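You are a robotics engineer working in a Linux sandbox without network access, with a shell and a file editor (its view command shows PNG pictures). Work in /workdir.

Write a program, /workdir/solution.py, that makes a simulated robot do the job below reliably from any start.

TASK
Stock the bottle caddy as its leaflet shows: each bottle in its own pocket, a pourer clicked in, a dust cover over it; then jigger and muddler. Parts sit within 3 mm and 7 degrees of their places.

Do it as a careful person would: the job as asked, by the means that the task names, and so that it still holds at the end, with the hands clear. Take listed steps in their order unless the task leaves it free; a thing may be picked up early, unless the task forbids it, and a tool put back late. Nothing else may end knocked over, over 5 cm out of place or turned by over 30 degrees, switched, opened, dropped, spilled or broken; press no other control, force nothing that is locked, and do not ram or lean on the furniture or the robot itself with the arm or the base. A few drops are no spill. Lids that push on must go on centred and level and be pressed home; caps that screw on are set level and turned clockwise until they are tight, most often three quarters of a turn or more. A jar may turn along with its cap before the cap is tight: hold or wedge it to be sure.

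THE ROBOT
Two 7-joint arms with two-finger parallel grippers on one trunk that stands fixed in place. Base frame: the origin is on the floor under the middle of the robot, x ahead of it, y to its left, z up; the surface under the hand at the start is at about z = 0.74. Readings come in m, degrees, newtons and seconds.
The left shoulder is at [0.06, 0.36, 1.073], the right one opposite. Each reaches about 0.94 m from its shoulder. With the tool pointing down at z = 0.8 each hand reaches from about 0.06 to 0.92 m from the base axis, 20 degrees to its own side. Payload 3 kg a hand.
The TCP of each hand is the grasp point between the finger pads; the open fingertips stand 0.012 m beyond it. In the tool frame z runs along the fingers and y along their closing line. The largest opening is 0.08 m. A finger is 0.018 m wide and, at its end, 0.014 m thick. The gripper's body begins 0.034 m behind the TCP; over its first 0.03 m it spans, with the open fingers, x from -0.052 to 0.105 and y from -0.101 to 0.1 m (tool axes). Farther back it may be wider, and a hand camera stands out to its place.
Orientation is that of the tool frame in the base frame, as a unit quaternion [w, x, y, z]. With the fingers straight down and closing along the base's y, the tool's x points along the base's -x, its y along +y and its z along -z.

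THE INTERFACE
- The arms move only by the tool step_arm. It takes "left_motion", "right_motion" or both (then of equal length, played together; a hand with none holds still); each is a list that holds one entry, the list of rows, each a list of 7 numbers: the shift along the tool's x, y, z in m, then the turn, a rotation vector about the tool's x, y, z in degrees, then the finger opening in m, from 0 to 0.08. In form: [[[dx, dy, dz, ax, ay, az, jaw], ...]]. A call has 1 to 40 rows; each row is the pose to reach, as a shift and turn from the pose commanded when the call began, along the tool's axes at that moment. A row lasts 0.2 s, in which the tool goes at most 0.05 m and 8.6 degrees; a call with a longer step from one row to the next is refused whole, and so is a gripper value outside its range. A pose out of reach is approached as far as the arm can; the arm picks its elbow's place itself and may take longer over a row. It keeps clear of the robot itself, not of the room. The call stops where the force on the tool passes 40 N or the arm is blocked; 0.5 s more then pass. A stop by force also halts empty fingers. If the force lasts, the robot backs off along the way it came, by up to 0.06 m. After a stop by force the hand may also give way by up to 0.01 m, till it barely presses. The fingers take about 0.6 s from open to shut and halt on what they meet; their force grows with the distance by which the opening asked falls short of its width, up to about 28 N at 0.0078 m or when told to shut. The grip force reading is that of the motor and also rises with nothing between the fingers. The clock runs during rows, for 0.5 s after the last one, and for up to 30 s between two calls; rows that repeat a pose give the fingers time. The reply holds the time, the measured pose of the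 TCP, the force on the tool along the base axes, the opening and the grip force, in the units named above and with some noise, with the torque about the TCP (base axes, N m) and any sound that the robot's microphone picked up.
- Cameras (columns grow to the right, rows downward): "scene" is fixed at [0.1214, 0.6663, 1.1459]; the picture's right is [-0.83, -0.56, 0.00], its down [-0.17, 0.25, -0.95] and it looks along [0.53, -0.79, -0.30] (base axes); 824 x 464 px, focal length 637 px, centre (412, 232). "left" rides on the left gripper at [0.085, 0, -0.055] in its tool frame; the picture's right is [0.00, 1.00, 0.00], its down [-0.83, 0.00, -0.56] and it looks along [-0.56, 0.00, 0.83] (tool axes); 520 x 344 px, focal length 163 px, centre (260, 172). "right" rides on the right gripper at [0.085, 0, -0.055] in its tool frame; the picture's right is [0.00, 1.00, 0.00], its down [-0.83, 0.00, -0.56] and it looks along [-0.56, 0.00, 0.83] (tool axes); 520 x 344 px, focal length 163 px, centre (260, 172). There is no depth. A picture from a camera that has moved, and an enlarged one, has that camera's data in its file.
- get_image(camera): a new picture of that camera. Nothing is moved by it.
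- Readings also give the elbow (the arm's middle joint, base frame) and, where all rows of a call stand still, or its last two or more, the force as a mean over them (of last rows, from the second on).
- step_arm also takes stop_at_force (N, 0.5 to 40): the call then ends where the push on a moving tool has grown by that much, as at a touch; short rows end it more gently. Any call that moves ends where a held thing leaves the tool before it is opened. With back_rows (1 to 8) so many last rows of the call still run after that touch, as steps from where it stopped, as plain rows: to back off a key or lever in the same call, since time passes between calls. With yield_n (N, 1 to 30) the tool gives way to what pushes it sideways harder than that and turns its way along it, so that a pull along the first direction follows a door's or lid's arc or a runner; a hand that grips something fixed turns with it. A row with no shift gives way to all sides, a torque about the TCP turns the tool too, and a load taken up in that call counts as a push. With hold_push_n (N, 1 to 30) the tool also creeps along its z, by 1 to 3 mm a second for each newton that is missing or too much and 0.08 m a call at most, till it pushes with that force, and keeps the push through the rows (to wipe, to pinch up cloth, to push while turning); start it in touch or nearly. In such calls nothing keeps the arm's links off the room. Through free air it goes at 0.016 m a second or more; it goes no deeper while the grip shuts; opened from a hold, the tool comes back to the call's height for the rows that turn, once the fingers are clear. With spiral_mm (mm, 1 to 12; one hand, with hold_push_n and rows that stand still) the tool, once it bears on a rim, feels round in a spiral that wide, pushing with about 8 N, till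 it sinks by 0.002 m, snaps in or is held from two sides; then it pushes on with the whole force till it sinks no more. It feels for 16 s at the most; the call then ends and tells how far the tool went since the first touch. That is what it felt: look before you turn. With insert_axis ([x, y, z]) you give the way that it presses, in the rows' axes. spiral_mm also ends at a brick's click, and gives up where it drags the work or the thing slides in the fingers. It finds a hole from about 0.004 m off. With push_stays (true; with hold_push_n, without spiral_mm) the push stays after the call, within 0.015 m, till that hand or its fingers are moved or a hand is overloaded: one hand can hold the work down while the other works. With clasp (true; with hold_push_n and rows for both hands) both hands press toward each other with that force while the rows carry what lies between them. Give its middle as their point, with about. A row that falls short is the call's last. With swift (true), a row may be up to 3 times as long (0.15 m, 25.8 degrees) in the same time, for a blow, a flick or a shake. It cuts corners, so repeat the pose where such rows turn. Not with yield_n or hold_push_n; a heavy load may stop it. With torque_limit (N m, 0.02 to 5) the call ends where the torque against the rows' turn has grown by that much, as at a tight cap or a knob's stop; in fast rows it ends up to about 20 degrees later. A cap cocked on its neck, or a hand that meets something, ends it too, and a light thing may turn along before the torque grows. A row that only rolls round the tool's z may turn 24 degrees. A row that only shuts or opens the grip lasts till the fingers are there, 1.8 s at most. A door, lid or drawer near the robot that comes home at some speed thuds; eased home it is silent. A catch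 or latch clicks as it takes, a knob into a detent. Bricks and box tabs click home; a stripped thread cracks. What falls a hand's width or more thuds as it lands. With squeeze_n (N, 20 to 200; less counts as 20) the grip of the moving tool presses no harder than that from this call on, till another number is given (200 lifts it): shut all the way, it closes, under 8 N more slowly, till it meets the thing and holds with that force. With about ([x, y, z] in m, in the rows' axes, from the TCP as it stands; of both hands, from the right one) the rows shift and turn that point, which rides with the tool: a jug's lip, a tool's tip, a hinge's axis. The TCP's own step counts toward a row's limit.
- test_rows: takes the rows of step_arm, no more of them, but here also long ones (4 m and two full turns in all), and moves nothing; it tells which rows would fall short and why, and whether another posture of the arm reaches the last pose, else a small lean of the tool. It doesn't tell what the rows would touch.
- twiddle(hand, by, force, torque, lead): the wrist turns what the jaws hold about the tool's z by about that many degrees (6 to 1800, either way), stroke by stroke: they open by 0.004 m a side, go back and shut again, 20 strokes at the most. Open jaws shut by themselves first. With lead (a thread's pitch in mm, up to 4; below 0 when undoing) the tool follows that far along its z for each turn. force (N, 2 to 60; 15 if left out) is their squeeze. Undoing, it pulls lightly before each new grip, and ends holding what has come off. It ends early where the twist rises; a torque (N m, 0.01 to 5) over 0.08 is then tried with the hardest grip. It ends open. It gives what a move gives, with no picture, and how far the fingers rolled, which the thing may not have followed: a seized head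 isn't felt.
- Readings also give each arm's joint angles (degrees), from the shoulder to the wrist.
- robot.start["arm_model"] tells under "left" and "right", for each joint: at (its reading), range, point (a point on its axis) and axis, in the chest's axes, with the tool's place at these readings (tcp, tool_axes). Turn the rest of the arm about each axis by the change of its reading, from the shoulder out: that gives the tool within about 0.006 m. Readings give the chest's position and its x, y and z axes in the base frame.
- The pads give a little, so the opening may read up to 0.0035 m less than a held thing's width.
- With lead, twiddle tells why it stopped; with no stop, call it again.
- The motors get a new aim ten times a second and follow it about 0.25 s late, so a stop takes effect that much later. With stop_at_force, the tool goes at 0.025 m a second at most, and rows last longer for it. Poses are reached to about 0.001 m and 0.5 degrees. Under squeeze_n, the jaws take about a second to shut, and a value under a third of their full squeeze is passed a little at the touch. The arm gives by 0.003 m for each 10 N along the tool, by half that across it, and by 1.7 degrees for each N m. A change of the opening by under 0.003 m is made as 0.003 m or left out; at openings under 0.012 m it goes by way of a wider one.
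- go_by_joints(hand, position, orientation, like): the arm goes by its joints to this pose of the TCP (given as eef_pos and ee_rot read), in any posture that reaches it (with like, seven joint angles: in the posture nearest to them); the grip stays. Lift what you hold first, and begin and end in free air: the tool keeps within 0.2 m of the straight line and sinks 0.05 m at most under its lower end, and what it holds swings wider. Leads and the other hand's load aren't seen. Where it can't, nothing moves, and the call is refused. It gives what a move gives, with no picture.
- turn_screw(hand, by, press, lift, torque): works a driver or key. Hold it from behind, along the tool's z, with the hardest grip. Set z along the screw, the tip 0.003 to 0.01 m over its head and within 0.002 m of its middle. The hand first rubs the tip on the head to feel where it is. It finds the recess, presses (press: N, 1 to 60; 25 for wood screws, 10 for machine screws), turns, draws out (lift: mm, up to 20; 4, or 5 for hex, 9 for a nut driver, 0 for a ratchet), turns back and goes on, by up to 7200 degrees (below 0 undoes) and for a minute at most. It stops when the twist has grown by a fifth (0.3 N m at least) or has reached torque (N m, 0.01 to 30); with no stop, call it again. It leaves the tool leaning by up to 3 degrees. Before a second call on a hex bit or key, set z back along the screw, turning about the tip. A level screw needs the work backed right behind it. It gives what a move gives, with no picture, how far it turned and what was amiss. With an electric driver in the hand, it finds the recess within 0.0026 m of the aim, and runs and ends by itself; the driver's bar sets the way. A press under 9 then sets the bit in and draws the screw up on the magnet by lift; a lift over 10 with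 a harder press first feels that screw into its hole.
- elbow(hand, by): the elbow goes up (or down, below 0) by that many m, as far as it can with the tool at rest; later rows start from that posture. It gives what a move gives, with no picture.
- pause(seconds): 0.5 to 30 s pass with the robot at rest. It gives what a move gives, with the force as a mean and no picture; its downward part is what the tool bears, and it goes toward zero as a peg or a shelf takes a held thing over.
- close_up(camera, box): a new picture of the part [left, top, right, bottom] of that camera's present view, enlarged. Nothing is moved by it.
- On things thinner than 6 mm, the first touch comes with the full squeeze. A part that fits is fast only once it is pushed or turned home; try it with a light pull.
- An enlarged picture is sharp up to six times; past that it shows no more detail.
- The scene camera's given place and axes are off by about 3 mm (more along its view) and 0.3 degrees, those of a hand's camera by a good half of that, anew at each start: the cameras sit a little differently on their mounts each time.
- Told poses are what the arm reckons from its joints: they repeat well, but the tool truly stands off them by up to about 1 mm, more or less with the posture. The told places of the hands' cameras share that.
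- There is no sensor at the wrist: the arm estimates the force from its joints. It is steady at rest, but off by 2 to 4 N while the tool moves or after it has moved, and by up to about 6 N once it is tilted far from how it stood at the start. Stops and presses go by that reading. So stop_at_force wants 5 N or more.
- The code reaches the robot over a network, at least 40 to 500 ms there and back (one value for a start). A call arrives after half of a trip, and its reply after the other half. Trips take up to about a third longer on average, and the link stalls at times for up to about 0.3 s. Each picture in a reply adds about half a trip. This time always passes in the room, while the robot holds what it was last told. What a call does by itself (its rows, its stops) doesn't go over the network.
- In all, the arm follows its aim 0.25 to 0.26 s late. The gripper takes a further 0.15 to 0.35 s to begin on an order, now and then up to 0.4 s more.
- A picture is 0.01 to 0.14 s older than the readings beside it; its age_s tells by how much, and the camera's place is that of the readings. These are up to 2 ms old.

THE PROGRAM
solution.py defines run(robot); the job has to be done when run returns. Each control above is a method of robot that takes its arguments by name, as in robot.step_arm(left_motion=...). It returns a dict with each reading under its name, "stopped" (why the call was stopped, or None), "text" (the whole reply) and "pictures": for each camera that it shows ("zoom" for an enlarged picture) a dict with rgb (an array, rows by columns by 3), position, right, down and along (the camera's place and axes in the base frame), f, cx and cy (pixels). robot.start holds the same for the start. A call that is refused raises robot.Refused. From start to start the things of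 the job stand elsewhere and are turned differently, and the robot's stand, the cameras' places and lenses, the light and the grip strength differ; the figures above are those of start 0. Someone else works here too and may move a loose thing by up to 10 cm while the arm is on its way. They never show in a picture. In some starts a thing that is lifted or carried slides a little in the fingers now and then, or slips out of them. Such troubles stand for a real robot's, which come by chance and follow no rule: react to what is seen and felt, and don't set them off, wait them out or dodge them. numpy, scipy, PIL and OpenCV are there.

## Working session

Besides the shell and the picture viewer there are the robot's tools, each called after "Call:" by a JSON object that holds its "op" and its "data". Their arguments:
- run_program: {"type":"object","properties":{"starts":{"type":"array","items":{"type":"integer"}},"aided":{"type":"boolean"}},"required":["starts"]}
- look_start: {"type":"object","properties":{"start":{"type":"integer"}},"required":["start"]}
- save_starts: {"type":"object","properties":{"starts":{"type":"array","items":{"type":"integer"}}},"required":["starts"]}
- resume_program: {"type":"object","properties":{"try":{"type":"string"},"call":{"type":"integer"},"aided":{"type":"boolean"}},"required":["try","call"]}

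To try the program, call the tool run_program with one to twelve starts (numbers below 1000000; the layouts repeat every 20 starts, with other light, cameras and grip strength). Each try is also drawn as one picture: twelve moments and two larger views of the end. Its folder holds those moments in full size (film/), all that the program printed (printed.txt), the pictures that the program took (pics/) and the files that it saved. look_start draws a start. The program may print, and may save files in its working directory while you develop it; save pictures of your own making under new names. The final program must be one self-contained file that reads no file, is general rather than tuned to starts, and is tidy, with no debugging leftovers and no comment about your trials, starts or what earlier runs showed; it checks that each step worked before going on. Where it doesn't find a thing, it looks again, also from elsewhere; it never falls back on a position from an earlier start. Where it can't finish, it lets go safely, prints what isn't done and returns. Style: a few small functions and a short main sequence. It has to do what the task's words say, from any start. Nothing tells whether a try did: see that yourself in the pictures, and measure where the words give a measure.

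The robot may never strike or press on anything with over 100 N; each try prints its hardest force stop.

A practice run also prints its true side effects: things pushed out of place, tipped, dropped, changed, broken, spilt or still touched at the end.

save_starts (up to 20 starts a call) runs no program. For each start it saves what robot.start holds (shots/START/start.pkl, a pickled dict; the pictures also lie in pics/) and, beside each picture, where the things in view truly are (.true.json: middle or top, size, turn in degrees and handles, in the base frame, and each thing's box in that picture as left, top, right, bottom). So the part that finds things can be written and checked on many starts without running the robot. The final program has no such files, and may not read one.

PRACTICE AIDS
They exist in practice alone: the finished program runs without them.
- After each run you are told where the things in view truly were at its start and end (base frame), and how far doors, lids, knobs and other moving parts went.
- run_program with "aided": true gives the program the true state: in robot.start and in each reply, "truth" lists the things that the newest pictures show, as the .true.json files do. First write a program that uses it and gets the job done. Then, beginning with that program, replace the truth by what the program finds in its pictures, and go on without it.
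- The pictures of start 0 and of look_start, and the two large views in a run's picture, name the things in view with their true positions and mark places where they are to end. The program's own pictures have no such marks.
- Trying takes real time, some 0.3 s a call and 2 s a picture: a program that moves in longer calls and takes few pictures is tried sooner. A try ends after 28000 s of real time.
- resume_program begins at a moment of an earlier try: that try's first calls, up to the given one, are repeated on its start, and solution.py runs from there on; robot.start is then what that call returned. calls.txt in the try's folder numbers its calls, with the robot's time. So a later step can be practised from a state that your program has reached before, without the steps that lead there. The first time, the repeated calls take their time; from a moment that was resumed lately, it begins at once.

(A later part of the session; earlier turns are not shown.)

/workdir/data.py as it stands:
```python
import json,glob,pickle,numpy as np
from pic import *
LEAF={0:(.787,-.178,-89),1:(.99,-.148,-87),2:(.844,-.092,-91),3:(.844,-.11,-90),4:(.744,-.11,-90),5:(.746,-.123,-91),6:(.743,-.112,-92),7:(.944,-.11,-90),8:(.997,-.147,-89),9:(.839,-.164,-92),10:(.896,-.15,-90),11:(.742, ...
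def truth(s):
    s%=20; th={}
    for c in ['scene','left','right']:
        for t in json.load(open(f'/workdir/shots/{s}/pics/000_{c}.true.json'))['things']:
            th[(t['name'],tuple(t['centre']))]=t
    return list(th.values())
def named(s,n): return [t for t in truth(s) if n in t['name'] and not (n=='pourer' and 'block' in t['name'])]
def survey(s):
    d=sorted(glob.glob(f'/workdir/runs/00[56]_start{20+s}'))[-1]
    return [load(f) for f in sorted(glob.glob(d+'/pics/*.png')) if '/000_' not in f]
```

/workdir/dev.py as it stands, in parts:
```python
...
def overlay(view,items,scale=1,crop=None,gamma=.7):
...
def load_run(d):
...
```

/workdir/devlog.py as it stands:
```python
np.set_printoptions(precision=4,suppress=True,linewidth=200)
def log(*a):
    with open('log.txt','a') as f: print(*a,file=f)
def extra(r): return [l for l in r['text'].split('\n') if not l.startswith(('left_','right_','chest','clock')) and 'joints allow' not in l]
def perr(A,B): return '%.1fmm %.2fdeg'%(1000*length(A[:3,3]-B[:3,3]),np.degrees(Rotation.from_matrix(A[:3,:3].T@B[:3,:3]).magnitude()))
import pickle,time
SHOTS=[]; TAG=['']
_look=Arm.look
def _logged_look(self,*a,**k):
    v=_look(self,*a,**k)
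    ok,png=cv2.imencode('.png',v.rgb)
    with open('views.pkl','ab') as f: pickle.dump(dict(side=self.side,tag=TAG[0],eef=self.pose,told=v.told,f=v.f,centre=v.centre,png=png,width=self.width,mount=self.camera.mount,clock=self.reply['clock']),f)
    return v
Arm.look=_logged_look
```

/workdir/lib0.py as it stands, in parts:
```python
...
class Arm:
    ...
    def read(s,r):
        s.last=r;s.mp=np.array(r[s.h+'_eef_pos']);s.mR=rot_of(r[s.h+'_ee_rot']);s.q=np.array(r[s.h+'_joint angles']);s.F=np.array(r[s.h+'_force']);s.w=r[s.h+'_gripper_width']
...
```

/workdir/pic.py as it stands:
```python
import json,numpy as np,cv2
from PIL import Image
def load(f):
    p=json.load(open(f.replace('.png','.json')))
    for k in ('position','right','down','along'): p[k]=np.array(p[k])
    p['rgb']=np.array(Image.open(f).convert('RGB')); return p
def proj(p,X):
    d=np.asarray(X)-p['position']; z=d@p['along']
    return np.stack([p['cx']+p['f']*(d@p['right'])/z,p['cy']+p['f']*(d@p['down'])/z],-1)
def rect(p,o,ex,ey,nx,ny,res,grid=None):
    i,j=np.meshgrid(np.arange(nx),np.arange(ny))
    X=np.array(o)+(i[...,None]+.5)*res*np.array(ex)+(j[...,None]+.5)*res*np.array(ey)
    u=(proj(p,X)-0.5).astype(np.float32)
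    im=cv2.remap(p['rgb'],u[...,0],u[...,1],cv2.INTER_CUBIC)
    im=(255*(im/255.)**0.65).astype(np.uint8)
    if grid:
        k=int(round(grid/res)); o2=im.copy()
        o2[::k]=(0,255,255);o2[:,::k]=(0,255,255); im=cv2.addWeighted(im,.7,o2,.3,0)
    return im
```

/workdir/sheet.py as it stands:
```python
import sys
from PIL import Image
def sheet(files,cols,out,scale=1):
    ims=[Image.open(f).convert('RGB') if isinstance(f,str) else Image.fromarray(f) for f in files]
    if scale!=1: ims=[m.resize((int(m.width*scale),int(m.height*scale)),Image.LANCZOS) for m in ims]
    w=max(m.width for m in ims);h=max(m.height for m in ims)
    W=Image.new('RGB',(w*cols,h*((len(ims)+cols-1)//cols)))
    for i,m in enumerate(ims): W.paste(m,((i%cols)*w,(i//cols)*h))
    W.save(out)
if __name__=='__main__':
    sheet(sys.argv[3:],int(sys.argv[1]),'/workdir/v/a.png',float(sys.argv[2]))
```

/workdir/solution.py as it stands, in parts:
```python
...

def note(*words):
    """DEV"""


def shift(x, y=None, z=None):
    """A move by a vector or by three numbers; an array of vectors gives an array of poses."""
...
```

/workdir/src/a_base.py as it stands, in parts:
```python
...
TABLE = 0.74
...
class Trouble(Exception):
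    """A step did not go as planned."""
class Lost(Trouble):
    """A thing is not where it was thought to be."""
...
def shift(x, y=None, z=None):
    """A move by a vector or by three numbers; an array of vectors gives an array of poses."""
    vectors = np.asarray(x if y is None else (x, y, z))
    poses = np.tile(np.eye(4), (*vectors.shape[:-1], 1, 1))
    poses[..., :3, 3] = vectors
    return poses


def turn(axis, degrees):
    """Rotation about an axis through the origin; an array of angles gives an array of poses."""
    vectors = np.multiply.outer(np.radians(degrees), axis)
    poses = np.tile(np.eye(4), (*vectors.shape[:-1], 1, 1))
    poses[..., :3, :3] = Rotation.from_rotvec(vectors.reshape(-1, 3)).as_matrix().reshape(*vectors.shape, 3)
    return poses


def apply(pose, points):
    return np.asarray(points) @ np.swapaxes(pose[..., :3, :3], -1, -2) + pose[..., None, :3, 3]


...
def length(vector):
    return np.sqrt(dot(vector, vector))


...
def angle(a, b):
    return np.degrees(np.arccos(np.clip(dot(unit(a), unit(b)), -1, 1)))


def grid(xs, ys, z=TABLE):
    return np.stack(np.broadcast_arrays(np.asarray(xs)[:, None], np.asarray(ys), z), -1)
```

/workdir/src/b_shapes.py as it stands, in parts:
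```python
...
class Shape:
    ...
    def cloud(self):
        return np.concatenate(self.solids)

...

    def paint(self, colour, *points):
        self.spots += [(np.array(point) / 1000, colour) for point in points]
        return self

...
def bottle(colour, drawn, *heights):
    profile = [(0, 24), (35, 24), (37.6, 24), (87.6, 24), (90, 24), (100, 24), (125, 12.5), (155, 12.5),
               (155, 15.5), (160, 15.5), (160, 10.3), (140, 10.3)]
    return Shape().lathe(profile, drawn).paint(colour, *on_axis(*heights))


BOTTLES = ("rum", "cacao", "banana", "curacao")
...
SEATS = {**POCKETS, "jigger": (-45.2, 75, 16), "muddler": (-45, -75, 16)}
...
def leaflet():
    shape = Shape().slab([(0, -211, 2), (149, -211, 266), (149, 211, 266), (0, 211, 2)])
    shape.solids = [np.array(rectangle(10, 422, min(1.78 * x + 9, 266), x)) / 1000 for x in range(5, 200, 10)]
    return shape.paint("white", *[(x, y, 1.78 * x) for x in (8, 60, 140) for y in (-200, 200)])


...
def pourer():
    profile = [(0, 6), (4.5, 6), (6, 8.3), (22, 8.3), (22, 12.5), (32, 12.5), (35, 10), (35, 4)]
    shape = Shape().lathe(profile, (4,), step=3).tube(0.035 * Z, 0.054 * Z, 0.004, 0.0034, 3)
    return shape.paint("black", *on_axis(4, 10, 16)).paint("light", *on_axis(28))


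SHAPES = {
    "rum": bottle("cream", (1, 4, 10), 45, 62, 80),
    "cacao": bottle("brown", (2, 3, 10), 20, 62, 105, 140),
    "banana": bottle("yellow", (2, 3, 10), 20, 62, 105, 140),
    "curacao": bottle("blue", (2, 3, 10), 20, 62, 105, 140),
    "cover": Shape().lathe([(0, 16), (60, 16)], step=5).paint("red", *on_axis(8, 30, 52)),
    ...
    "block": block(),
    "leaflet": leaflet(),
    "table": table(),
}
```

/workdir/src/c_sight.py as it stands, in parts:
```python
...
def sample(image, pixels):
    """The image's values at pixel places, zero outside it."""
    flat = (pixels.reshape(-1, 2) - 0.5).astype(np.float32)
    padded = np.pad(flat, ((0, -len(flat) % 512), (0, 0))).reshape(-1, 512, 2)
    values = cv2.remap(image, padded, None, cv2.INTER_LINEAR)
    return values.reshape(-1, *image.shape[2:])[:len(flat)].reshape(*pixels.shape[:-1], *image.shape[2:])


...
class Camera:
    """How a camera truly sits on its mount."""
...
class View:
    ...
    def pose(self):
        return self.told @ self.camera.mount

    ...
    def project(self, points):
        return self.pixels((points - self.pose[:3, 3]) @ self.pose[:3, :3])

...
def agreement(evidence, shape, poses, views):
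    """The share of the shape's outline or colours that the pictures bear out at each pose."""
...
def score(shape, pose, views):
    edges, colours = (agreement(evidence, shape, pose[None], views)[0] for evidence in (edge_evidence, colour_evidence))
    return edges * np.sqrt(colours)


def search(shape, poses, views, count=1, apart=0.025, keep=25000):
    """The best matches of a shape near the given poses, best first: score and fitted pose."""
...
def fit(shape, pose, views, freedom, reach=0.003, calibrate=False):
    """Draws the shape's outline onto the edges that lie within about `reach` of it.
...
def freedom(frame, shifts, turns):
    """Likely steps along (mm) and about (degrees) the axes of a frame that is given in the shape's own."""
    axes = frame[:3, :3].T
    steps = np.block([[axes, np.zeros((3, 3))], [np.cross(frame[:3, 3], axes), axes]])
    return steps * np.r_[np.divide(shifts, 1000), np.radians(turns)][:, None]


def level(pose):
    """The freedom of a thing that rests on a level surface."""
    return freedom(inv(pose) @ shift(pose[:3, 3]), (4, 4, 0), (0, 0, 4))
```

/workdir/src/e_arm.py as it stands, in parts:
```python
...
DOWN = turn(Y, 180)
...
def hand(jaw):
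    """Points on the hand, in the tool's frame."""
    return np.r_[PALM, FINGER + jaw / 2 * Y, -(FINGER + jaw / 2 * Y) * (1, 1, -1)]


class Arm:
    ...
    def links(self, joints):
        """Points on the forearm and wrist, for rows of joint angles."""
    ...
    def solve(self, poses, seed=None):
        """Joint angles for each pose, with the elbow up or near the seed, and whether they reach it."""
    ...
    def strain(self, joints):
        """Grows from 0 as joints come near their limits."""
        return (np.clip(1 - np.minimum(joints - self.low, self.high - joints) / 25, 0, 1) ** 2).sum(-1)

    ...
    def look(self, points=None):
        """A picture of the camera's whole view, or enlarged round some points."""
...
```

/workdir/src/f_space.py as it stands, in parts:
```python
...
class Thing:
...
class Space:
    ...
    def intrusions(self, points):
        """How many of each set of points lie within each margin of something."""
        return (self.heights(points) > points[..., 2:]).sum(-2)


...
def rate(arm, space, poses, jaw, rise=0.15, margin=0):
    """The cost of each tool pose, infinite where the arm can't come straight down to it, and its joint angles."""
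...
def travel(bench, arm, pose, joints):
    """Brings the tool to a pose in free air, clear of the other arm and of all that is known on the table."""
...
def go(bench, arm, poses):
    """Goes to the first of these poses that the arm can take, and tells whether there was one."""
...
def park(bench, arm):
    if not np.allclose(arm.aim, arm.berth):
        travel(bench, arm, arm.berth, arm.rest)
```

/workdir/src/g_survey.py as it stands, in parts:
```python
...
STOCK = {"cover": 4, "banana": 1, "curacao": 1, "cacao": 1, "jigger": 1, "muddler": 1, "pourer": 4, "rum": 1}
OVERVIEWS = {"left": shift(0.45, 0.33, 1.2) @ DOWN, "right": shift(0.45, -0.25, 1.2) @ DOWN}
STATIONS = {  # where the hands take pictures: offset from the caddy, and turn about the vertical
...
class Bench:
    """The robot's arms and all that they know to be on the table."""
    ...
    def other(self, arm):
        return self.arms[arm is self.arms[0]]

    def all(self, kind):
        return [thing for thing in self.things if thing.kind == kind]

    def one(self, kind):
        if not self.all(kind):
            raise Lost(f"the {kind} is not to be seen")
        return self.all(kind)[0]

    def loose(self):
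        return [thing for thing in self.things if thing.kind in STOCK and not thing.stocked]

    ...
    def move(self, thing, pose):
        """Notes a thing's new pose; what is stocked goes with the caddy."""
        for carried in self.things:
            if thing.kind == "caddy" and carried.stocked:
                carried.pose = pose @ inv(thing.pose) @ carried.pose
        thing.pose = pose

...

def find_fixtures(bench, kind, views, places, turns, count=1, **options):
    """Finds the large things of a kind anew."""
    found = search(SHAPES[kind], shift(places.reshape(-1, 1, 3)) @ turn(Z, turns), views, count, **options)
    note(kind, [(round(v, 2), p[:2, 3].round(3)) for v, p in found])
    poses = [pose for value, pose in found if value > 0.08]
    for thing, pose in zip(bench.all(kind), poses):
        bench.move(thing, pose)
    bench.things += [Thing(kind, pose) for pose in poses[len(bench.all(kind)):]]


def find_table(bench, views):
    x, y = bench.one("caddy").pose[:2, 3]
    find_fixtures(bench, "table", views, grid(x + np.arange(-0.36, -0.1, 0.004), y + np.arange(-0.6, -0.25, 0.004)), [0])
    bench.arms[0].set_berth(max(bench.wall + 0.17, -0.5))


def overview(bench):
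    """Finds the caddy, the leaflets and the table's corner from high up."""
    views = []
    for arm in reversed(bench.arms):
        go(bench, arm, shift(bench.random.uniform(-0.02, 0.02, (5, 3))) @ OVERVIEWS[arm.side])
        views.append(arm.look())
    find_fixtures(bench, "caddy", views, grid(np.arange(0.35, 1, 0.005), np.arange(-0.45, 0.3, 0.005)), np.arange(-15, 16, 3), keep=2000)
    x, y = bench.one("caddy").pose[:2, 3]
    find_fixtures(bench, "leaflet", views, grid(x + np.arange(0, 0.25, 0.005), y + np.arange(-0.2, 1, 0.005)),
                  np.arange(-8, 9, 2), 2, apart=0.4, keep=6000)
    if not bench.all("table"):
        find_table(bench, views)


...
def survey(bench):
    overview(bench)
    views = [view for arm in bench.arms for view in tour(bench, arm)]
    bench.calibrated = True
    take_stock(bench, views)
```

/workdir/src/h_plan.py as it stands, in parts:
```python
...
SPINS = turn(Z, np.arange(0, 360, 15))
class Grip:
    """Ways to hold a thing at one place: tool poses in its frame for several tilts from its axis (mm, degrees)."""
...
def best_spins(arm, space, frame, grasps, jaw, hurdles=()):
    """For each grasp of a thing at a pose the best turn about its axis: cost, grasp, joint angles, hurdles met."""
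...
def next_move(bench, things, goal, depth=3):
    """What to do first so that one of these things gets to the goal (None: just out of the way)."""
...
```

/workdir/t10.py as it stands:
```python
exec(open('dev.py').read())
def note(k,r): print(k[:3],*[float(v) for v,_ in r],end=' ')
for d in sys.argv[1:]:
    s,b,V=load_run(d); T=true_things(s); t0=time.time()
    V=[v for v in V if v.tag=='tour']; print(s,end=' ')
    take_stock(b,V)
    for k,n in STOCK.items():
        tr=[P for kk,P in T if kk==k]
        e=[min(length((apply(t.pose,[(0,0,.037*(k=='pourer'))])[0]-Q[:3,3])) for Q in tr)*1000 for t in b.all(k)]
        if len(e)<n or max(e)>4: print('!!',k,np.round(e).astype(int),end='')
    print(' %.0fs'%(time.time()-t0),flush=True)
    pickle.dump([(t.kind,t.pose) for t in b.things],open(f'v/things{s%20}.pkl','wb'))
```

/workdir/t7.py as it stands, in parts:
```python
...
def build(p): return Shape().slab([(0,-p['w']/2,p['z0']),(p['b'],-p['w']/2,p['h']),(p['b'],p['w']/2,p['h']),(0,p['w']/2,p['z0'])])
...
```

```bash
cd /workdir && (python3 t10.py runs/015_start7[0-4] > o1.txt 2>&1 &) ; python3 t10.py runs/015_start7[5-9] > o2.txt 2>&1; sleep 15; cat o1.txt o2.txt
```

```text
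70 tab 0.41 blo 0.28 mud 0.26 cov 0.47 0.41 0.37 0.34 ban 0.29 cur 0.26 cac 0.28 jig 0.25 pou 0.17 0.17 0.16 0.15 rum 0.25  49s
71 tab 0.46 blo 0.31 mud 0.26 cov 0.4 0.4 0.39 0.17 ban 0.21 cur 0.28 cac 0.24 jig 0.3 pou 0.22 0.2 0.17 0.16 rum 0.2  51s
72 tab 0.43 blo 0.29 mud 0.28 cov 0.43 0.43 0.37 0.29 ban 0.26 cur 0.26 cac 0.25 jig 0.29 pou 0.24 0.21 0.17 0.09 rum 0.14 !! pourer [1 1 3 9] 47s
73 tab 0.42 blo 0.25 mud 0.23 cov 0.44 0.4 0.4 0.37 ban 0.22 cur 0.26 cac 0.25 jig 0.33 pou 0.22 0.18 0.15 0.11 rum 0.25 !! pourer [3 2 4 6] 49s
74 tab 0.44 blo 0.31 mud 0.2 cov 0.41 0.41 0.41 0.4 ban 0.23 cur 0.25 cac 0.2 jig 0.33 pou 0.22 0.17 0.16 0.14 rum 0.19  44s
75 tab 0.4 blo 0.25 mud 0.24 cov 0.39 0.37 0.37 0.35 ban 0.33 cur 0.27 cac 0.28 jig 0.3 pou 0.2 0.16 0.13 0.09 rum 0.24 !! pourer [1 2 1 4] 49s
76 tab 0.38 blo 0.3 mud 0.21 cov 0.45 0.4 0.38 0.35 ban 0.27 cur 0.05 cac 0.23 jig 0.32 pou 0.21 0.19 0.16 0.15 rum 0.22 !! curacao [] 50s
77 tab 0.37 blo 0.26 mud 0.29 cov 0.43 0.42 0.37 0.33 ban 0.2 cur 0.23 cac 0.22 jig 0.27 pou 0.23 0.17 0.15 0.13 rum 0.22  48s
78 tab 0.36 blo 0.27 mud 0.22 cov 0.38 0.35 0.35 0.33 ban 0.31 cur 0.28 cac 0.16 jig 0.32 pou 0.22 0.2 0.17 0.09 rum 0.22 !! pourer [1 2 6 2] 48s
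79 tab 0.42 blo 0.28 mud 0.32 cov 0.42 0.33 0.33 0.3 ban 0.29 cur 0.28 cac 0.19 jig 0.25 pou 0.23 0.21 0.19 0.18 rum 0.16  49s
```

```bash
cd /workdir && cat > t14.py <<'EOF'
exec(open('dev.py').read())
ims=[]
for d,pt in (('runs/015_start76',(.842,.17,.82)),('runs/015_start72',(.657,-.266,.75)),('runs/015_start73',(.782,-.427,.75)),('runs/015_start78',(.847,-.369,.752))):
    s,b,V=load_run(d); V=[v for v in V if v.tag=='tour']
    th=pickle.load(open(f'v/things{s%20}.pkl','rb'))
    print(s,[(k,P[:2,3].round(3)) for k,P in th if k in('leaflet','table')])
    near=min(th,key=lambda t:length(apply(t[1],[(0,0,.037)])[0]-pt))
    row=[]
    for v in sorted([v for v in V if v.project(np.array([pt]))[1][0]],key=lambda v:-v.f/length(v.pose[:3,3]-pt))[:6]:
        px=v.project(np.array([pt]))[0][0]; sc=v.f/length(v.pose[:3,3]-pt)
        im=overlay(v,[(SHAPES[near[0]],near[1])] if s!=76 else [],scale=2)
        n=int(2*sc*(.2 if s==76 else .11))
        row.append(cv2.resize(cv2.getRectSubPix(im,(n,n),tuple(map(float,px*2))),(180,180)))
    row+=[np.zeros((180,180,3),np.uint8)]*(6-len(row)); ims.append(np.hstack(row))
cv2.imwrite('v/a.png',np.vstack(ims)[...,::-1])
EOF
python3 t14.py
```

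```text
76 [('leaflet', array([0.749, 0.605])), ('leaflet', array([0.749, 0.018])), ('table', array([ 0.401, -0.53 ]))]
72 [('leaflet', array([0.748, 0.607])), ('leaflet', array([ 0.755, -0.086])), ('table', array([ 0.399, -0.529]))]
73 [('leaflet', array([0.799, 0.607])), ('leaflet', array([ 0.803, -0.072])), ('table', array([ 0.449, -0.529]))]
78 [('leaflet', array([0.849, 0.606])), ('leaflet', array([ 0.85 , -0.111])), ('table', array([ 0.501, -0.529]))]
```

View /workdir/v/a.png

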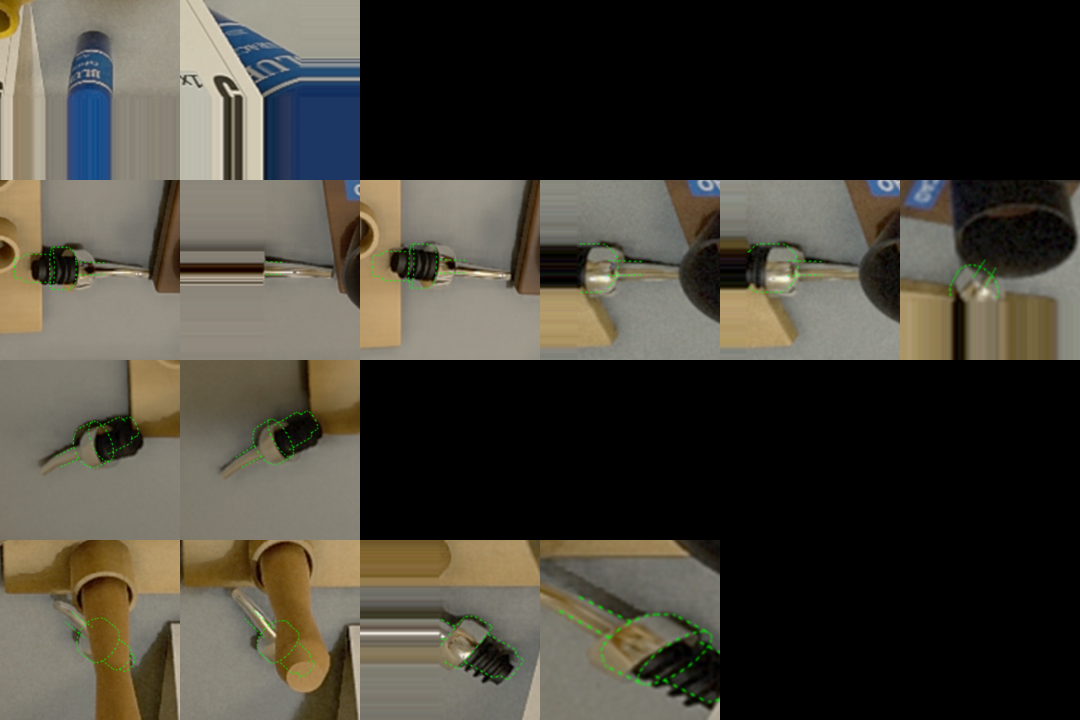

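```bash
cd /workdir && cat data.py | head -30; cat > t15.py <<'EOF'
exec(open('dev.py').read())
def note(k,r): print(k[:3],[(float(v),p.tolist()) for v,p in r],end=' ')
import glob
for d in sorted(['runs/013_start61']+glob.glob('runs/014_start6?')+glob.glob('runs/015_start7?'),key=lambda d:int(d[-2:])):
    s=int(d[-2:]); th,_=pickle.load(open(d+'/bench.pkl','rb'))
    C=[P for k,P in th if k=='caddy'][0]
    print(s,C[:2,3].round(3),[(P[:2,3]-C[:2,3]).round(3) for k,P in th if k=='leaflet'],[ (np.array(t['centre'][:2])-C[:2,3]).round(3) for t in truth(s%20) if t['name']=='caddy leaflet'][:1])
s,b,V=load_run('runs/015_start76')
cv2.imwrite('v/a.png',np.hstack([overlay(v,[(t.shape,t.pose) for t in b.all('leaflet')]) for v in V if v.tag=='over'])[...,::-1])
EOF
python3 t15.py; cat runs/015_start76/log.txt | head
```

```text
import json,glob,pickle,numpy as np
from pic import *
LEAF={0:(.787,-.178,-89),1:(.99,-.148,-87),2:(.844,-.092,-91),3:(.844,-.11,-90),4:(.744,-.11,-90),5:(.746,-.123,-91),6:(.743,-.112,-92),7:(.944,-.11,-90),8:(.997,-.147,-89),9:(.839,-.164,-92),10:(.896,-.15,-90),11:(.742,-.042,-87),12:(None),13:(.897,-.073,-90),14:(.7,-.271,-90),15:(.744,-.11,-90),16:(.844,-.11,-90),17:(.844,-.11,-90),18:(.944,-.11,-90),19:(.742,-.105,-90)}
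def truth(s):
    s%=20; th={}
    for c in ['scene','left','right']:
        for t in json.load(open(f'/workdir/shots/{s}/pics/000_{c}.true.json'))['things']:
            th[(t['name'],tuple(t['centre']))]=t
    return list(th.values())
def named(s,n): return [t for t in truth(s) if n in t['name'] and not (n=='pourer' and 'block' in t['name'])]
def survey(s):
    d=sorted(glob.glob(f'/workdir/runs/00[56]_start{20+s}'))[-1]
    return [load(f) for f in sorted(glob.glob(d+'/pics/*.png')) if '/000_' not in f]
60 [ 0.593 -0.161] [array([0.106, 0.719]), array([ 0.101, -0.018])] []
61 [ 0.793 -0.16 ] [array([0.104, 0.715]), array([0.103, 0.008])] []
62 [ 0.648 -0.098] [array([0.103, 0.704]), array([0.098, 0.035])] []
63 [ 0.656 -0.107] [array([0.097, 0.715]), array([ 0.098, -0.003])] []
64 [ 0.547 -0.111] [array([0.104, 0.718]), array([0.105, 0.002])] []
65 [ 0.534 -0.133] [array([0.113, 0.739]), array([0.118, 0.012])] []
66 [ 0.522 -0.101] [array([ 0.125, -0.008]), array([0.124, 0.589])] []
67 [ 0.745 -0.098] [array([0.104, 0.701]), array([ 0.107, -0.016])] []
68 [ 0.803 -0.164] [array([0.102, 0.723]), array([0.115, 0.015])] []
69 [ 0.642 -0.21 ] [array([0.106, 0.714]), array([0.101, 0.048])] []
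70 [ 0.693 -0.161] [array([0.11 , 0.718]), array([0.106, 0.011])] []
71 [ 0.528 -0.103] [array([0.119, 0.709]), array([0.117, 0.058])] []
72 [ 0.6   -0.075] [array([0.148, 0.682]), array([ 0.155, -0.012])] []
73 [ 0.684 -0.109] [array([0.116, 0.717]), array([0.12 , 0.037])] []
74 [ 0.493 -0.261] [array([0.104, 0.717]), array([ 0.113, -0.011])] []
75 [ 0.552 -0.128] [array([0.094, 0.734]), array([0.095, 0.127])] []
76 [ 0.643 -0.11 ] [array([0.106, 0.716]), array([0.106, 0.129])] []
77 [ 0.642 -0.111] [array([0.109, 0.717]), array([0.107, 0.018])] []
78 [ 0.745 -0.137] [array([0.104, 0.743]), array([0.105, 0.027])] []
79 [ 0.54  -0.077] [array([0.11 , 0.685]), array([ 0.107, -0.031])] []
caddy [(np.float64(0.23), array([ 0.642, -0.111]))]
leaflet [(np.float64(0.45), array([0.749, 0.605])), (np.float64(0.12), array([0.749, 0.018]))]
table [(np.float64(0.42), array([ 0.401, -0.529]))]
[('caddy', [0.642, -0.111]), ('leaflet', [0.749, 0.605]), ('leaflet', [0.749, 0.018]), ('table', [0.401, -0.529])] 11.025718450546265
right 17 [ 0.6427 -0.1101] [ 0.9293  4.0756 -0.7125] 38.5 31.43078064918518
left 15 [ 0.6429 -0.1102] [ 1.2185  0.4888 -3.1706] 66.2 49.87945556640625
```

View /workdir/v/a.png

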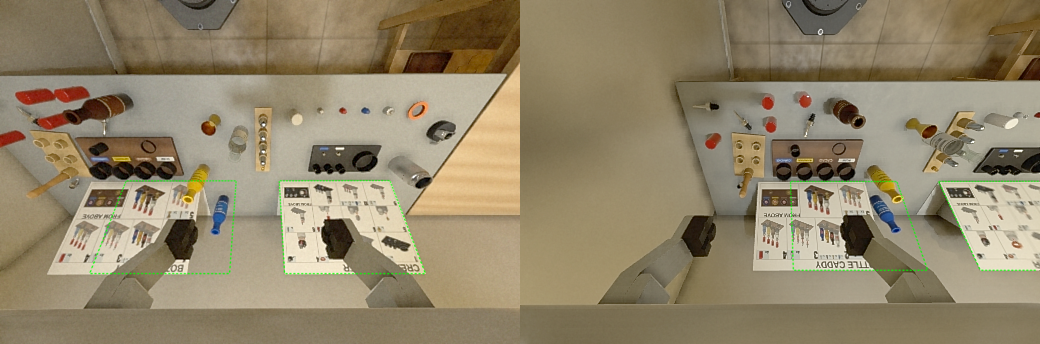

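```bash
cd /workdir && cat > t15.py <<'EOF'
exec(open('dev.py').read())
for d in ('runs/015_start76','runs/015_start75','runs/014_start69','runs/015_start71'):
    s,b,V=load_run(d); V=[v for v in V if v.tag=='over']
    for v in V: v.camera=Camera()
    x,y,yaw=LEAF[s%20]; S=SHAPES['leaflet']
    P=fit(S,shift(x-.094,y,TABLE)@turn(Z,yaw+90),V,level(np.eye(4)),.01)
    print(s,P[:2,3],score(S,P,V),agreement(colour_evidence,S,P[None],V))
    for v in V:
        px,ins=v.project(apply(P,np.array([p for p,_ in S.spots]))); print(sample(v.tones,px).round(2).tolist())
EOF
python3 t15.py
```

```text
76 [ 0.7491 -0.1107] 0.32071181750987754 [0.7693]
[[0.07999999821186066, -0.18000000715255737, 5.070000171661377], [0.30000001192092896, -2.359999895095825, 4.360000133514404], [0.09000000357627869, -0.17000000178813934, 5.139999866485596], [0.10000000149011612, -0.18000000715255737, 4.989999771118164], [0.09000000357627869, -0.18000000715255737, 5.150000095367432], [0.05999999865889549, -0.1599999964237213, 5.230000019073486]]
[[0.07000000029802322, -0.1599999964237213, 5.03000020980835], [0.05999999865889549, -0.17000000178813934, 5.110000133514404], [0.05999999865889549, -0.1599999964237213, 5.130000114440918], [0.07000000029802322, -0.18000000715255737, 4.880000114440918], [0.07000000029802322, -0.17000000178813934, 5.130000114440918], [0.11999999731779099, -0.46000000834465027, 4.21999979019165]]
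75 [ 0.6493 -0.1095] 0.3661572382588093 [0.8462]
[[0.029999999329447746, -0.10000000149011612, 4.989999771118164], [0.03999999910593033, -0.10000000149011612, 5.090000152587891], [0.03999999910593033, -0.10999999940395355, 5.070000171661377], [0.03999999910593033, -0.11999999731779099, 4.78000020980835], [0.05999999865889549, -0.14000000059604645, 5.059999942779541], [0.11999999731779099, -0.3700000047683716, 4.119999885559082]]
[[0.07000000029802322, -0.11999999731779099, 5.03000020980835], [0.07000000029802322, -0.11999999731779099, 5.170000076293945], [0.07999999821186066, -0.12999999523162842, 5.139999866485596], [0.07999999821186066, -0.12999999523162842, 4.820000171661377], [0.09000000357627869, -0.15000000596046448, 5.139999866485596], [0.05999999865889549, -0.09000000357627869, 5.329999923706055]]
69 [ 0.7443 -0.162 ] 0.373651523313659 [0.9059]
[[0.10000000149011612, -0.17000000178813934, 4.840000152587891], [0.10999999940395355, -0.18000000715255737, 4.909999847412109], [0.10000000149011612, -0.17000000178813934, 4.909999847412109], [0.10000000149011612, -0.18000000715255737, 4.849999904632568], [0.10000000149011612, -0.18000000715255737, 4.940000057220459], [0.09000000357627869, -0.1599999964237213, 5.059999942779541]]
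[[0.09000000357627869, -0.1599999964237213, 4.880000114440918], [0.10000000149011612, -0.18000000715255737, 4.940000057220459], [0.10000000149011612, -0.17000000178813934, 5.019999980926514], [0.12999999523162842, -0.18000000715255737, 4.599999904632568], [0.10000000149011612, -0.18000000715255737, 5.050000190734863], [0.10000000149011612, -0.15000000596046448, 4.940000057220459]]
71 [ 0.6448 -0.0456] 0.4061593144449035 [0.9231]
[[0.05999999865889549, -0.14000000059604645, 4.989999771118164], [0.07999999821186066, -0.14000000059604645, 4.880000114440918], [0.05999999865889549, -0.15000000596046448, 5.099999904632568], [0.09000000357627869, -0.15000000596046448, 4.940000057220459], [0.07000000029802322, -0.1599999964237213, 5.139999866485596], [0.05999999865889549, -0.11999999731779099, 5.260000228881836]]
[[0.05999999865889549, -0.14000000059604645, 5.039999961853027], [0.07000000029802322, -0.15000000596046448, 5.050000190734863], [0.05000000074505806, -0.12999999523162842, 5.179999828338623], [0.07999999821186066, -0.1599999964237213, 4.769999980926514], [0.05999999865889549, -0.12999999523162842, 5.210000038146973], [0.05000000074505806, -0.10999999940395355, 5.289999961853027]]
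```

```bash
cd /workdir && python3 - <<'EOF'
import re
p='src/g_survey.py'; s=open(p).read()
old=s[s.index('def find_fixtures'):s.index('def find_table')]
new='''def find_fixture(bench, kind, views, places, turns, **options):
    """Finds a large thing anew."""
    poses = shift(places.reshape(-1, 1, 3)) @ turn(Z, turns)
    for value, pose in search(bench.one(kind).shape if bench.all(kind) else SHAPES[kind], poses, views, **options):
        note(kind, round(value, 2), pose[:2, 3].round(3))
        if value > SURE and bench.all(kind):
            bench.move(bench.one(kind), pose)
        elif value > SURE:
            bench.things.append(Thing(kind, pose))


'''
s=s.replace(old,new).replace('find_fixtures(','find_fixture(')
old=s[s.index('    find_fixture(bench, "leaflet"'):s.index('    if not bench.all("table"):\n        find_table')]
new='''    for kind, offset in (("leaflet", 0), ("other leaflet", 0.7)):
        find_fixture(bench, kind, views, grid(x + np.arange(0.04, 0.22, 0.005), y + offset + np.arange(-0.2, 0.2, 0.005)), np.arange(-8, 9, 2))
'''
s=s.replace(old,new).replace('value > 0.08','value > SURE').replace('''OVERVIEWS = {''','''SURE = 0.08  # the least score at which a thing counts as seen
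OVERVIEWS = {''')
open(p,'w').write(s)
p='src/b_shapes.py'; s=open(p).read()
s=s.replace('''    "leaflet": leaflet(),
''','''    "leaflet": leaflet(),
    "other leaflet": leaflet(),
''')
s=s.replace('''    def paint(self, colour''','''    def holding(self, other, place):
        """The shape as it looks with another one standing at a place."""
        both = copy.copy(self)
        both.edges, both.limbs = (np.r_[mine, theirs + np.pad(place, (0, theirs.shape[1] - 3))]
                                  for mine, theirs in ((self.edges, other.edges), (self.limbs, other.limbs)))
        both.discs = self.discs + [(middle + place, radius) for middle, radius in other.discs]
        both.spots = [spot for spot in self.spots if length((spot[0] - place)[:2]) > 0.01]
        both.spots += [(point + place, colour) for point, colour in other.spots]
        return both

    def paint(self, colour''')
open(p,'w').write(s)
EOF
cat > src/i_handle.py <<'EOF'

# ---------------------------------------------------------------- taking a thing and putting it down

HOVER = 0.045
ENTRIES = {**dict.fromkeys(BOTTLES, 0.034), "pourer": 0.011, "cover": 0.052, "jigger": 0.008, "muddler": 0.035}


def above(pose, height):
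    return shift(height * Z) @ pose


def surroundings(thing, margin=0.012):
    return (thing.cloud()[:, None] + margin * np.array([X, Y, -X, -Y])).reshape(-1, 3)


def spot(arm, thing, reach=0.012):
    """Looks closely at a thing that rests where it was last seen, and corrects its pose."""
    view, middle = arm.look(surroundings(thing, reach)), thing.pose @ shift(thing.shape.middle)
    steps, pivot = np.arange(-reach, reach + 0.001, 0.002), shift(middle[:3, 3])
    turns = turn(Z, [0] if angle(thing.pose[:3, 2], Z) < 45 else np.arange(-16, 17, 4))
    poses = shift(grid(steps, steps, 0).reshape(-1, 1, 3)) @ pivot @ turns @ inv(pivot) @ thing.pose
    value, pose = max(search(thing.shape, poses, [view]), key=lambda match: match[0], default=(0, None))
    note("spot", thing, value, pose)
    if value < SURE:
        raise Lost(f"the {thing.kind} is not where it was")
    thing.pose = pose


def see_load(arm):
    """Measures how the load sits between the fingers, where it may slide and swivel."""
    shape, pinch = arm.load.shape, arm.pose
    arm.load.pose = pinch @ arm.hold
    view, steps = arm.look(surroundings(arm.load, 0.008)), np.arange(-0.008, 0.009, 0.002)
    slid = shift(np.outer(steps, inv(pinch)[:3, :3] @ arm.load.pose[:3, 2]))[:, None] @ turn(Y, np.arange(-15, 16, 1.5))
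    poses = (pinch @ slid @ arm.hold).reshape(-1, 4, 4)
    doubt = length(apply(poses, shape.cloud()) - arm.load.cloud()).max(1)
    pose = poses[np.argmax(agreement(edge_evidence, shape, poses, [view]) * np.exp(-doubt / 0.03))]
    pose = fit(shape, pose, [view], freedom(inv(pose) @ pinch, (1, 0.5, 1.5), (0.5, 3, 0.5)), 0.002)
    note("load", arm, score(shape, pose, [view]), pose)
    if score(shape, pose, [view]) > SURE / 2:
        arm.load.pose, arm.hold = pose, inv(pinch) @ pose


def see_caddy(bench, arm):
    """Corrects the pose of the caddy and its stock as this arm sees it."""
    caddy = bench.one("caddy")
    view = arm.look(np.concatenate([thing.cloud() for thing in bench.things if thing.stocked or thing is caddy]))
    pose = fit(caddy.shape, caddy.pose, [view], level(caddy.pose, 1.5, 0.5), 0.002)
    note("caddy", caddy, score(caddy.shape, pose, [view]), pose)
    if score(caddy.shape, pose, [view]) < SURE / 2:
        raise Lost("the caddy is not where it was")
    bench.move(caddy, pose)


def lower(arm, pose, force=10):
    """Goes gently down to a pose and tells how far above it the tool came to rest."""
    for _ in range(3):
        if arm.move(pose, speed=0.025, rest=2, stop_at_force=force) or length(arm.force) > force / 2:
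            break
    note("lower", arm, pose)
    return arm.pose[2, 3] - pose[2, 3]


def close_on(arm, pose, grip, gently):
    """Lowers the open fingers from above a pose and shuts them; leaves again if they miss."""
    arm.move(above(pose, arm.aim[2, 3] - pose[2, 3]), speed=0.05)
    if lower(arm, pose) < 0.004:
        arm.move(jaw=0, rest=2, squeeze_n=20 if gently else 200)
        note("closed", arm.width, grip.width)
        if abs(arm.width - grip.width) < 0.005:
            return
    let_go(arm, grip)
    raise Lost("the fingers missed")


def let_go(arm, grip):
    arm.move(jaw=grip.jaw, rest=2)
    arm.load = None
    arm.move(above(arm.aim, HOVER), speed=0.05)


def take(bench, way):
    arm, thing = way.arm, way.thing
    arm.move(jaw=way.grip.jaw)
    travel(bench, arm, above(thing.pose @ way.grasp, HOVER), way.joints)
    spot(arm, thing)
    bench.failures.append(thing.pose @ way.grasp)
    close_on(arm, thing.pose @ way.grasp, way.grip, thing.kind in ("cover", "jigger"))
    arm.load, arm.hold = thing, inv(way.grasp)
    if not arm.move(above(arm.aim, HOVER), speed=0.05):
        raise Lost(f"the {thing.kind} did not come along")
    bench.failures.pop()


def set_in(bench, arm, goal, entry):
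    """Lowers the load to its goal, which a function tells, and tells whether it got there."""
    see_load(arm)
    if entry:
        see_caddy(bench, arm)
    pose = nearest_spin(goal(), arm.load.pose) @ inv(arm.hold)
    arm.move(above(pose, entry + 0.012), speed=0.05)
    short = lower(arm, above(pose, -0.001))
    if short > 0.004:
        arm.move(above(pose, entry + 0.015), speed=0.05)
    return short <= 0.004


def nearest_spin(goal, pose):
    """The goal turned about its axis so that it differs least from a pose."""
    local = inv(goal) @ pose
    return goal @ turn(Z, np.degrees(np.arctan2(local[1, 0] - local[0, 1], local[0, 0] + local[1, 1])))


def put(bench, arm, grip, goal, entry):
    """Brings the load to a goal that lies `entry` deep in its seat, and lets go."""
    thing = arm.load
    (cost,), (grasp,), (joints,), _ = best_spins(arm, bench.space(arm, thing), goal(), inv(arm.hold)[None], grip.jaw)
    if not np.isfinite(cost):
        raise Trouble(f"no way to put down the {thing.kind}")
    travel(bench, arm, above(goal() @ grasp, entry + 0.015), joints)
    if not any(set_in(bench, arm, goal, entry) for _ in range(3)):
        raise Trouble(f"the {thing.kind} does not go into its place")
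    thing.pose = nearest_spin(goal(), arm.pose @ arm.hold)
    let_go(arm, grip)
EOF
cat > src/j_pourer.py <<'EOF'

# ---------------------------------------------------------------- turning a pourer and clicking it in

SEATED = 0.138  # how high a pourer's foot is in its bottle
PINCHES = [  # grips on the spout, and how they may be turned against its bend
    (Grip(51, 8, (0, 15, 30), play=22), turn(Z, [0, 180])),
    (Grip(50, 8, (45, 60), 3, play=22, lift=5), SPINS),
]


def two_views(bench, arm, thing):
    """Close pictures of an upright thing from two sides."""
    top = shift(thing.pose[:3, 3] + (thing.shape.cloud()[:, 2].max() + 0.04) * Z)
    poses = (top @ SPINS[:, None] @ turn(Y, [0, -30]) @ DOWN).reshape(-1, 4, 4)
    costs, joints = rate(arm, bench.space(arm), poses, 0.03, rise=0.03, margin=-1)
    costs, views = costs + abs(joints - arm.joints).max(1) / 100, []
    for _ in range(2):
        best = np.argmin(costs)
        if not np.isfinite(costs[best]):
            raise Trouble(f"no view of the {thing.kind}")
        travel(bench, arm, poses[best], joints[best])
        views.append(arm.look(surroundings(thing, 0.01)))
        sides = poses[:, :3, 1]
        costs = costs + 4 * abs(sides @ sides[best]) ** 2
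    return views


def see_spout(bench, arm, spout, bottle):
    """Measures a pourer that stands in a bottle; gives the turn that its spout lacks."""
    views = two_views(bench, arm, spout)
    bottle.pose = fit(bottle.shape, bottle.pose, views, level(bottle.pose, 1.5, 0), 0.002)
    seat = shift(bottle.pose[:3, 3] + SEATED * Z)
    play = freedom(shift(0.022 * Z), (1, 1, 2), (2, 2, 15))
    fits = [fit(spout.shape, seat @ spin, views, play, 0.002) for spin in SPINS[::2]]
    value, spout.pose = max(((score(spout.shape, pose, views), pose) for pose in fits), key=lambda match: match[0])
    note("spout", spout, value, spout.pose)
    if value < SURE:
        raise Lost("the pourer does not stand in its bottle")
    bend = (inv(bench.one("caddy").pose) @ spout.pose)[:2, 0]
    return np.degrees(np.arctan2(-bend[0], -bend[1]))


def plan_pinch(bench, spout, wanted):
    """The pinch with which most of a wanted turn can be made: cost, arm, grip, tool pose, joint angles, turn."""
    frame, options = nearest_spin(shift(apply(spout.pose, [0.04 * Z])[0] - 0.04 * Z), spout.pose), []
    for arm, (grip, spins) in itertools.product(bench.arms, PINCHES):
        space, grasps = bench.space(arm, spout), (spins[:, None] @ grip.poses).reshape(-1, 4, 4)
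        costs, joints = rate(arm, space, frame @ grasps, grip.jaw, rise=0.06)
        costs, postures, free = costs + np.tile(grip.costs, len(spins)), joints, np.isfinite(costs)
        for made in np.linspace(0, np.clip(wanted, -170, 170), 2 + int(abs(wanted) / 12))[1:]:
            postures, reached = arm.solve(frame @ turn(Z, made) @ grasps, postures)
            free &= reached & (space.intrusions(np.concatenate([
                arm.links(postures), apply(frame @ turn(Z, made) @ grasps, hand(grip.jaw))], 1))[:, 0] == 0)
            totals = costs + arm.strain(postures) + abs(wanted - made) / 12
            options += [(totals[k], arm, grip, frame @ grasps[k], joints[k], made) for k in np.flatnonzero(free)]
    if not options:
        raise Trouble("no way to take hold of the spout")
    return min(options, key=lambda option: option[0])


def work_spout(bench, spout, wanted, press):
    """Pinches the spout and turns it by up to the wanted angle, or presses it home. Gives the arm and whether it clicked."""
    _, arm, grip, pose, joints, made = plan_pinch(bench, spout, wanted)
    note("pinch", arm.side, angle(pose[:3, 2], -Z), wanted, made)
    arm.move(jaw=grip.jaw)
    travel(bench, arm, above(pose, HOVER), joints)
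    close_on(arm, pose, grip, True)
    axis = shift(spout.pose[:3, 3])
    arm.move(axis @ turn(Z, made) @ inv(axis) @ pose)
    clicked = False
    if press:
        arm.move(above(arm.aim, -0.025), speed=0.01, stop_at_force=32)
        clicked = "snap" in arm.reply["text"]
        note("press", arm, pose)
    let_go(arm, grip)
    return arm, clicked


def click_in(bench, arm, pourer, bottle):
    """Turns the spout of a pourer that stands in a bottle to the caddy's right end, and presses it home."""
    pourer.kind, pourer.shape, pourer.pose = "spout", SHAPES["spout"], shift(bottle.pose[:3, 3] + SEATED * Z)
    clicked = False
    for _ in range(9):
        wanted = see_spout(bench, arm, pourer, bottle)
        note("wanted", wanted)
        if clicked:
            return
        arm, clicked = work_spout(bench, pourer, wanted, abs(wanted) < 5)
    raise Trouble("the pourer does not click in")
EOF
cat > src/z_main.py <<'EOF'

# ---------------------------------------------------------------- the job

STEPS = [*((kind, kind) for kind in BOTTLES), *((kind, bottle) for kind in ("pourer", "cover") for bottle in BOTTLES),
         ("jigger", "jigger"), ("muddler", "muddler")]


def place_of(bench, kind, seat):
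    """The pose at which a thing is let go in its seat."""
    if kind == seat:
        return bench.one("caddy").pose @ shift(np.divide(SEATS[seat], 1000))
    return above(shift(bench.one(seat).pose[:3, 3]), 0.149 if kind == "pourer" else 0.16)


def stock(bench, kind, seat):
    """Brings one thing to its seat, first moving whatever is in the way."""
    for _ in range(6):
        goal = place_of(bench, kind, seat)
        way = next_move(bench, [thing for thing in bench.loose() if thing.kind == kind], goal)
        note("plan", way, way.goal is goal)
        take(bench, way)
        if way.goal is goal:
            break
        put(bench, way.arm, way.grip, lambda: way.goal, 0)
        spot(way.arm, way.thing, 0.03)
    else:
        raise Trouble(f"the way to the {kind} does not come free")
    put(bench, way.arm, way.grip, lambda: place_of(bench, kind, seat), ENTRIES[kind])
    if kind == "pourer":
        click_in(bench, way.arm, way.thing, bench.one(seat))
    else:
        spot(way.arm, way.thing, 0.004)
        caddy = bench.one("caddy")
        caddy.shape = caddy.shape.holding(way.thing.shape, (inv(caddy.pose) @ way.thing.pose)[:3, 3])
    way.thing.stocked = True


def run(robot):
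    bench = Bench(robot)
    survey(bench)
    for kind, seat in STEPS:
        stock(bench, kind, seat)
    for arm in bench.arms:
        park(bench, arm)
EOF
python3 - <<'EOF'
p='/workdir/src/c_sight.py'; s=open(p).read()
s=s.replace('''def level(pose):
    """The freedom of a thing that rests on a level surface."""
    return freedom(inv(pose) @ shift(pose[:3, 3]), (4, 4, 0), (0, 0, 4))''','''def level(pose, slide=4, swivel=4):
    """The freedom of a thing that rests on a level surface."""
    return freedom(inv(pose) @ shift(pose[:3, 3]), (slide, slide, 0), (0, 0, swivel))''')
open(p,'w').write(s)
p='/workdir/src/i_handle.py'; s=open(p).read()
s=s.replace('''    view, middle = arm.look(surroundings(thing, reach)), thing.pose @ shift(thing.shape.middle)
    steps, pivot = np.arange(-reach, reach + 0.001, 0.002), shift(middle[:3, 3])
''','''    view = arm.look(surroundings(thing, reach))
    steps, pivot = np.arange(-reach, reach + 0.001, 0.002), shift(thing.cloud().mean(0))
''')
open(p,'w').write(s)
EOF
python3 - <<'EOF'
import json
t=json.load(open('/workdir/shots/0/pics/000_scene.true.json')); print({k:v for k,v in t.items() if k!='things'}); print([x for x in t['things'] if x['name']=='pourer'][:1])
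EOF
grep -h -o "heard: [a-z ]*" -r runs/009_start10 runs/010_start10 | sort | uniq -c; ls runs/015_start70; head -c 600 runs/015_start70/calls.txt
```

```text
{'time_s': 0.0}
[{'name': 'pourer', 'centre': [0.421, -0.529, 0.752], 'size': [0.025, 0.025, 0.074], 'yaw': 146.0, 'tilt': 90, 'foot_top_z': [0.74, 0.765], 'box': [622, 239, 651, 258]}]
      2 heard: snap
bench.pkl
calls.txt
film
film.png
log.txt
pics
printed.txt
solution.py
views.pkl
1 2.3 s go_by_joints
2 4.8 s go_by_joints
3 6.1 s pause
4 6.3 s get_image
5 9.3 s go_by_joints
6 12.0 s go_by_joints
7 13.2 s pause
8 13.5 s get_image
9 17.9 s go_by_joints
10 19.1 s pause
11 19.4 s close_up
12 19.8 s close_up
13 20.2 s close_up
14 20.6 s close_up
15 23.5 s go_by_joints
16 24.7 s pause
17 25.0 s close_up
18 25.4 s close_up
19 28.0 s go_by_joints
20 29.3 s pause
21 29.6 s close_up
22 30.0 s close_up
23 30.4 s close_up
24 30.8 s close_up
25 33.8 s go_by_joints
26 35.0 s pause
27 35.2 s close_up
28 35.7 s close_up
29 36.2 s close_up
30 40.9 s go_by_joints
31 42.2 s pause
32 42.4 
```

```bash
cd /workdir && cat > build.sh <<'EOF'
#!/bin/sh
# build.sh files... : modules + dev log + those files;  build.sh : the real program (note() lines stripped)
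cd /workdir
if [ -n "$1" ]; then cat src/[a-z]_*.py devlog.py "$@" > solution.py
else cat src/[a-z]_*.py | python3 -c "
import re,sys
s=sys.stdin.read()
s=s.replace('def note(*words):\n    \"\"\"DEV\"\"\"\n\n\n','')
print(re.sub(r'(?m)^ +note\(.*\n','',s),end='')" > solution.py; fi
python3 -c "compile(open('solution.py').read(),'s','exec')"
EOF
cat > devrun.py <<'EOF'
import traceback
NAMES={'white rum bottle':'rum','cacao liqueur bottle':'cacao','banana liqueur bottle':'banana','blue curacao bottle':'curacao','dust cover':'cover','brass jigger':'jigger','beech muddler':'muddler','bottle caddy':'caddy','pourer':'pourer','pourer drying block':'block'}
class Spy:
    def __init__(s,robot): s.r=robot; s.start=robot.start; s.Refused=robot.Refused; s.truth=[]; s.n=0; s.clock=0
    def __getattr__(s,name):
        f=getattr(s.r,name)
        def call(**k):
            s.n+=1
            try: r=f(**k)
            except s.Refused as e: log('  REFUSED',s.n,name,e); raise
            s.truth=r.get('truth') or s.truth; s.clock=r['clock']
            heard=[l for l in r['text'].split('\n') if 'heard' in l]
            if (r['stopped'] and 'stop_at_force' not in k) or heard: log('  !',s.n,name,str(r['stopped'])[:150],*heard)
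            return r
        return call
def vs(kind,pose):
    kind={'spout':'pourer'}.get(kind,kind)
    c=apply(pose,[(0,0,{'caddy':.025,'pourer':.037}.get(kind,SHAPES[kind].cloud()[:,2].max()/2))])[0]
    tr=[t for t in SPY.truth if NAMES.get(t['name'])==kind]
    if not tr: return '@%.3f,%.3f,%.3f tilt%.1f'%(*c,angle(pose[:3,2],Z))
    t=min(tr,key=lambda t:length(c-t['centre']))
    return 'e[%.1f %.1f %.1f] tilt%.1f/%s'%(*(c-t['centre'])*1000,angle(pose[:3,2],Z),t.get('tilt',0))+(' yaw%.0f/%.0f'%(np.degrees(np.arctan2(pose[1,0],pose[0,0])),t['yaw']) if kind=='pourer' else '')
def note(what,*a):
    TAG[0]=what
    if what=='plan':
        w=a[0]; T=w.thing.pose@w.grasp
        log('#%d t%.0f %s'%(SPY.n,SPY.clock,'STOCK' if a[1] else 'SHIFT>%.2f,%.2f'%tuple(w.goal[:2,3])),w.thing.kind,w.thing.pose[:2,3].round(3),w.arm.side,'cost%.1f w%.0f tilt%.0f'%(w.cost,w.grip.width*1000,angle(T[:3,2],-Z)))
    elif what in('spot','caddy','spout'): log('   ',what,'%.2f'%a[1],vs(a[0].kind,a[2]) if a[2] is not None else '')
    elif what=='load':
        d=inv(a[0].pose)@a[2]@inv(a[0].hold)
        log('    load %.2f'%a[1],vs(a[0].load.kind,a[2]),'slid',(d[:3,3]*1000).round(1),Rotation.from_matrix(d[:3,:3]).as_rotvec(degrees=True).round(1))
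    elif what in('lower','press'):
        if what=='press' or a[0].reply['stopped'] or abs(a[0].pose[2,3]-a[1][2,3])>.002: log('   ',what,'%.1f'%(1000*(a[0].pose[2,3]-a[1][2,3])),'F',a[0].force.round(0),'stop' if a[0].reply['stopped'] else '')
    elif what=='closed': log('    closed %.1f/%.0f'%(a[0]*1000,a[1]*1000))
    elif what in SHAPES:
        log('  see',what,*([float(v) for v,_ in a[0]] if isinstance(a[0],list) else a))
    else: log('   ',what,*[round(float(x),1) if isinstance(x,float) else x for x in a])
_run=run
def run(robot):
    global SPY
    SPY=Spy(robot); t0=time.time()
    try: _run(SPY)
    except Exception: log(traceback.format_exc()[-900:])
    log('END calls',SPY.n,'clock',SPY.clock,'real %.0f'%(time.time()-t0))
EOF
./build.sh devrun.py
```

```text
(no output)
```

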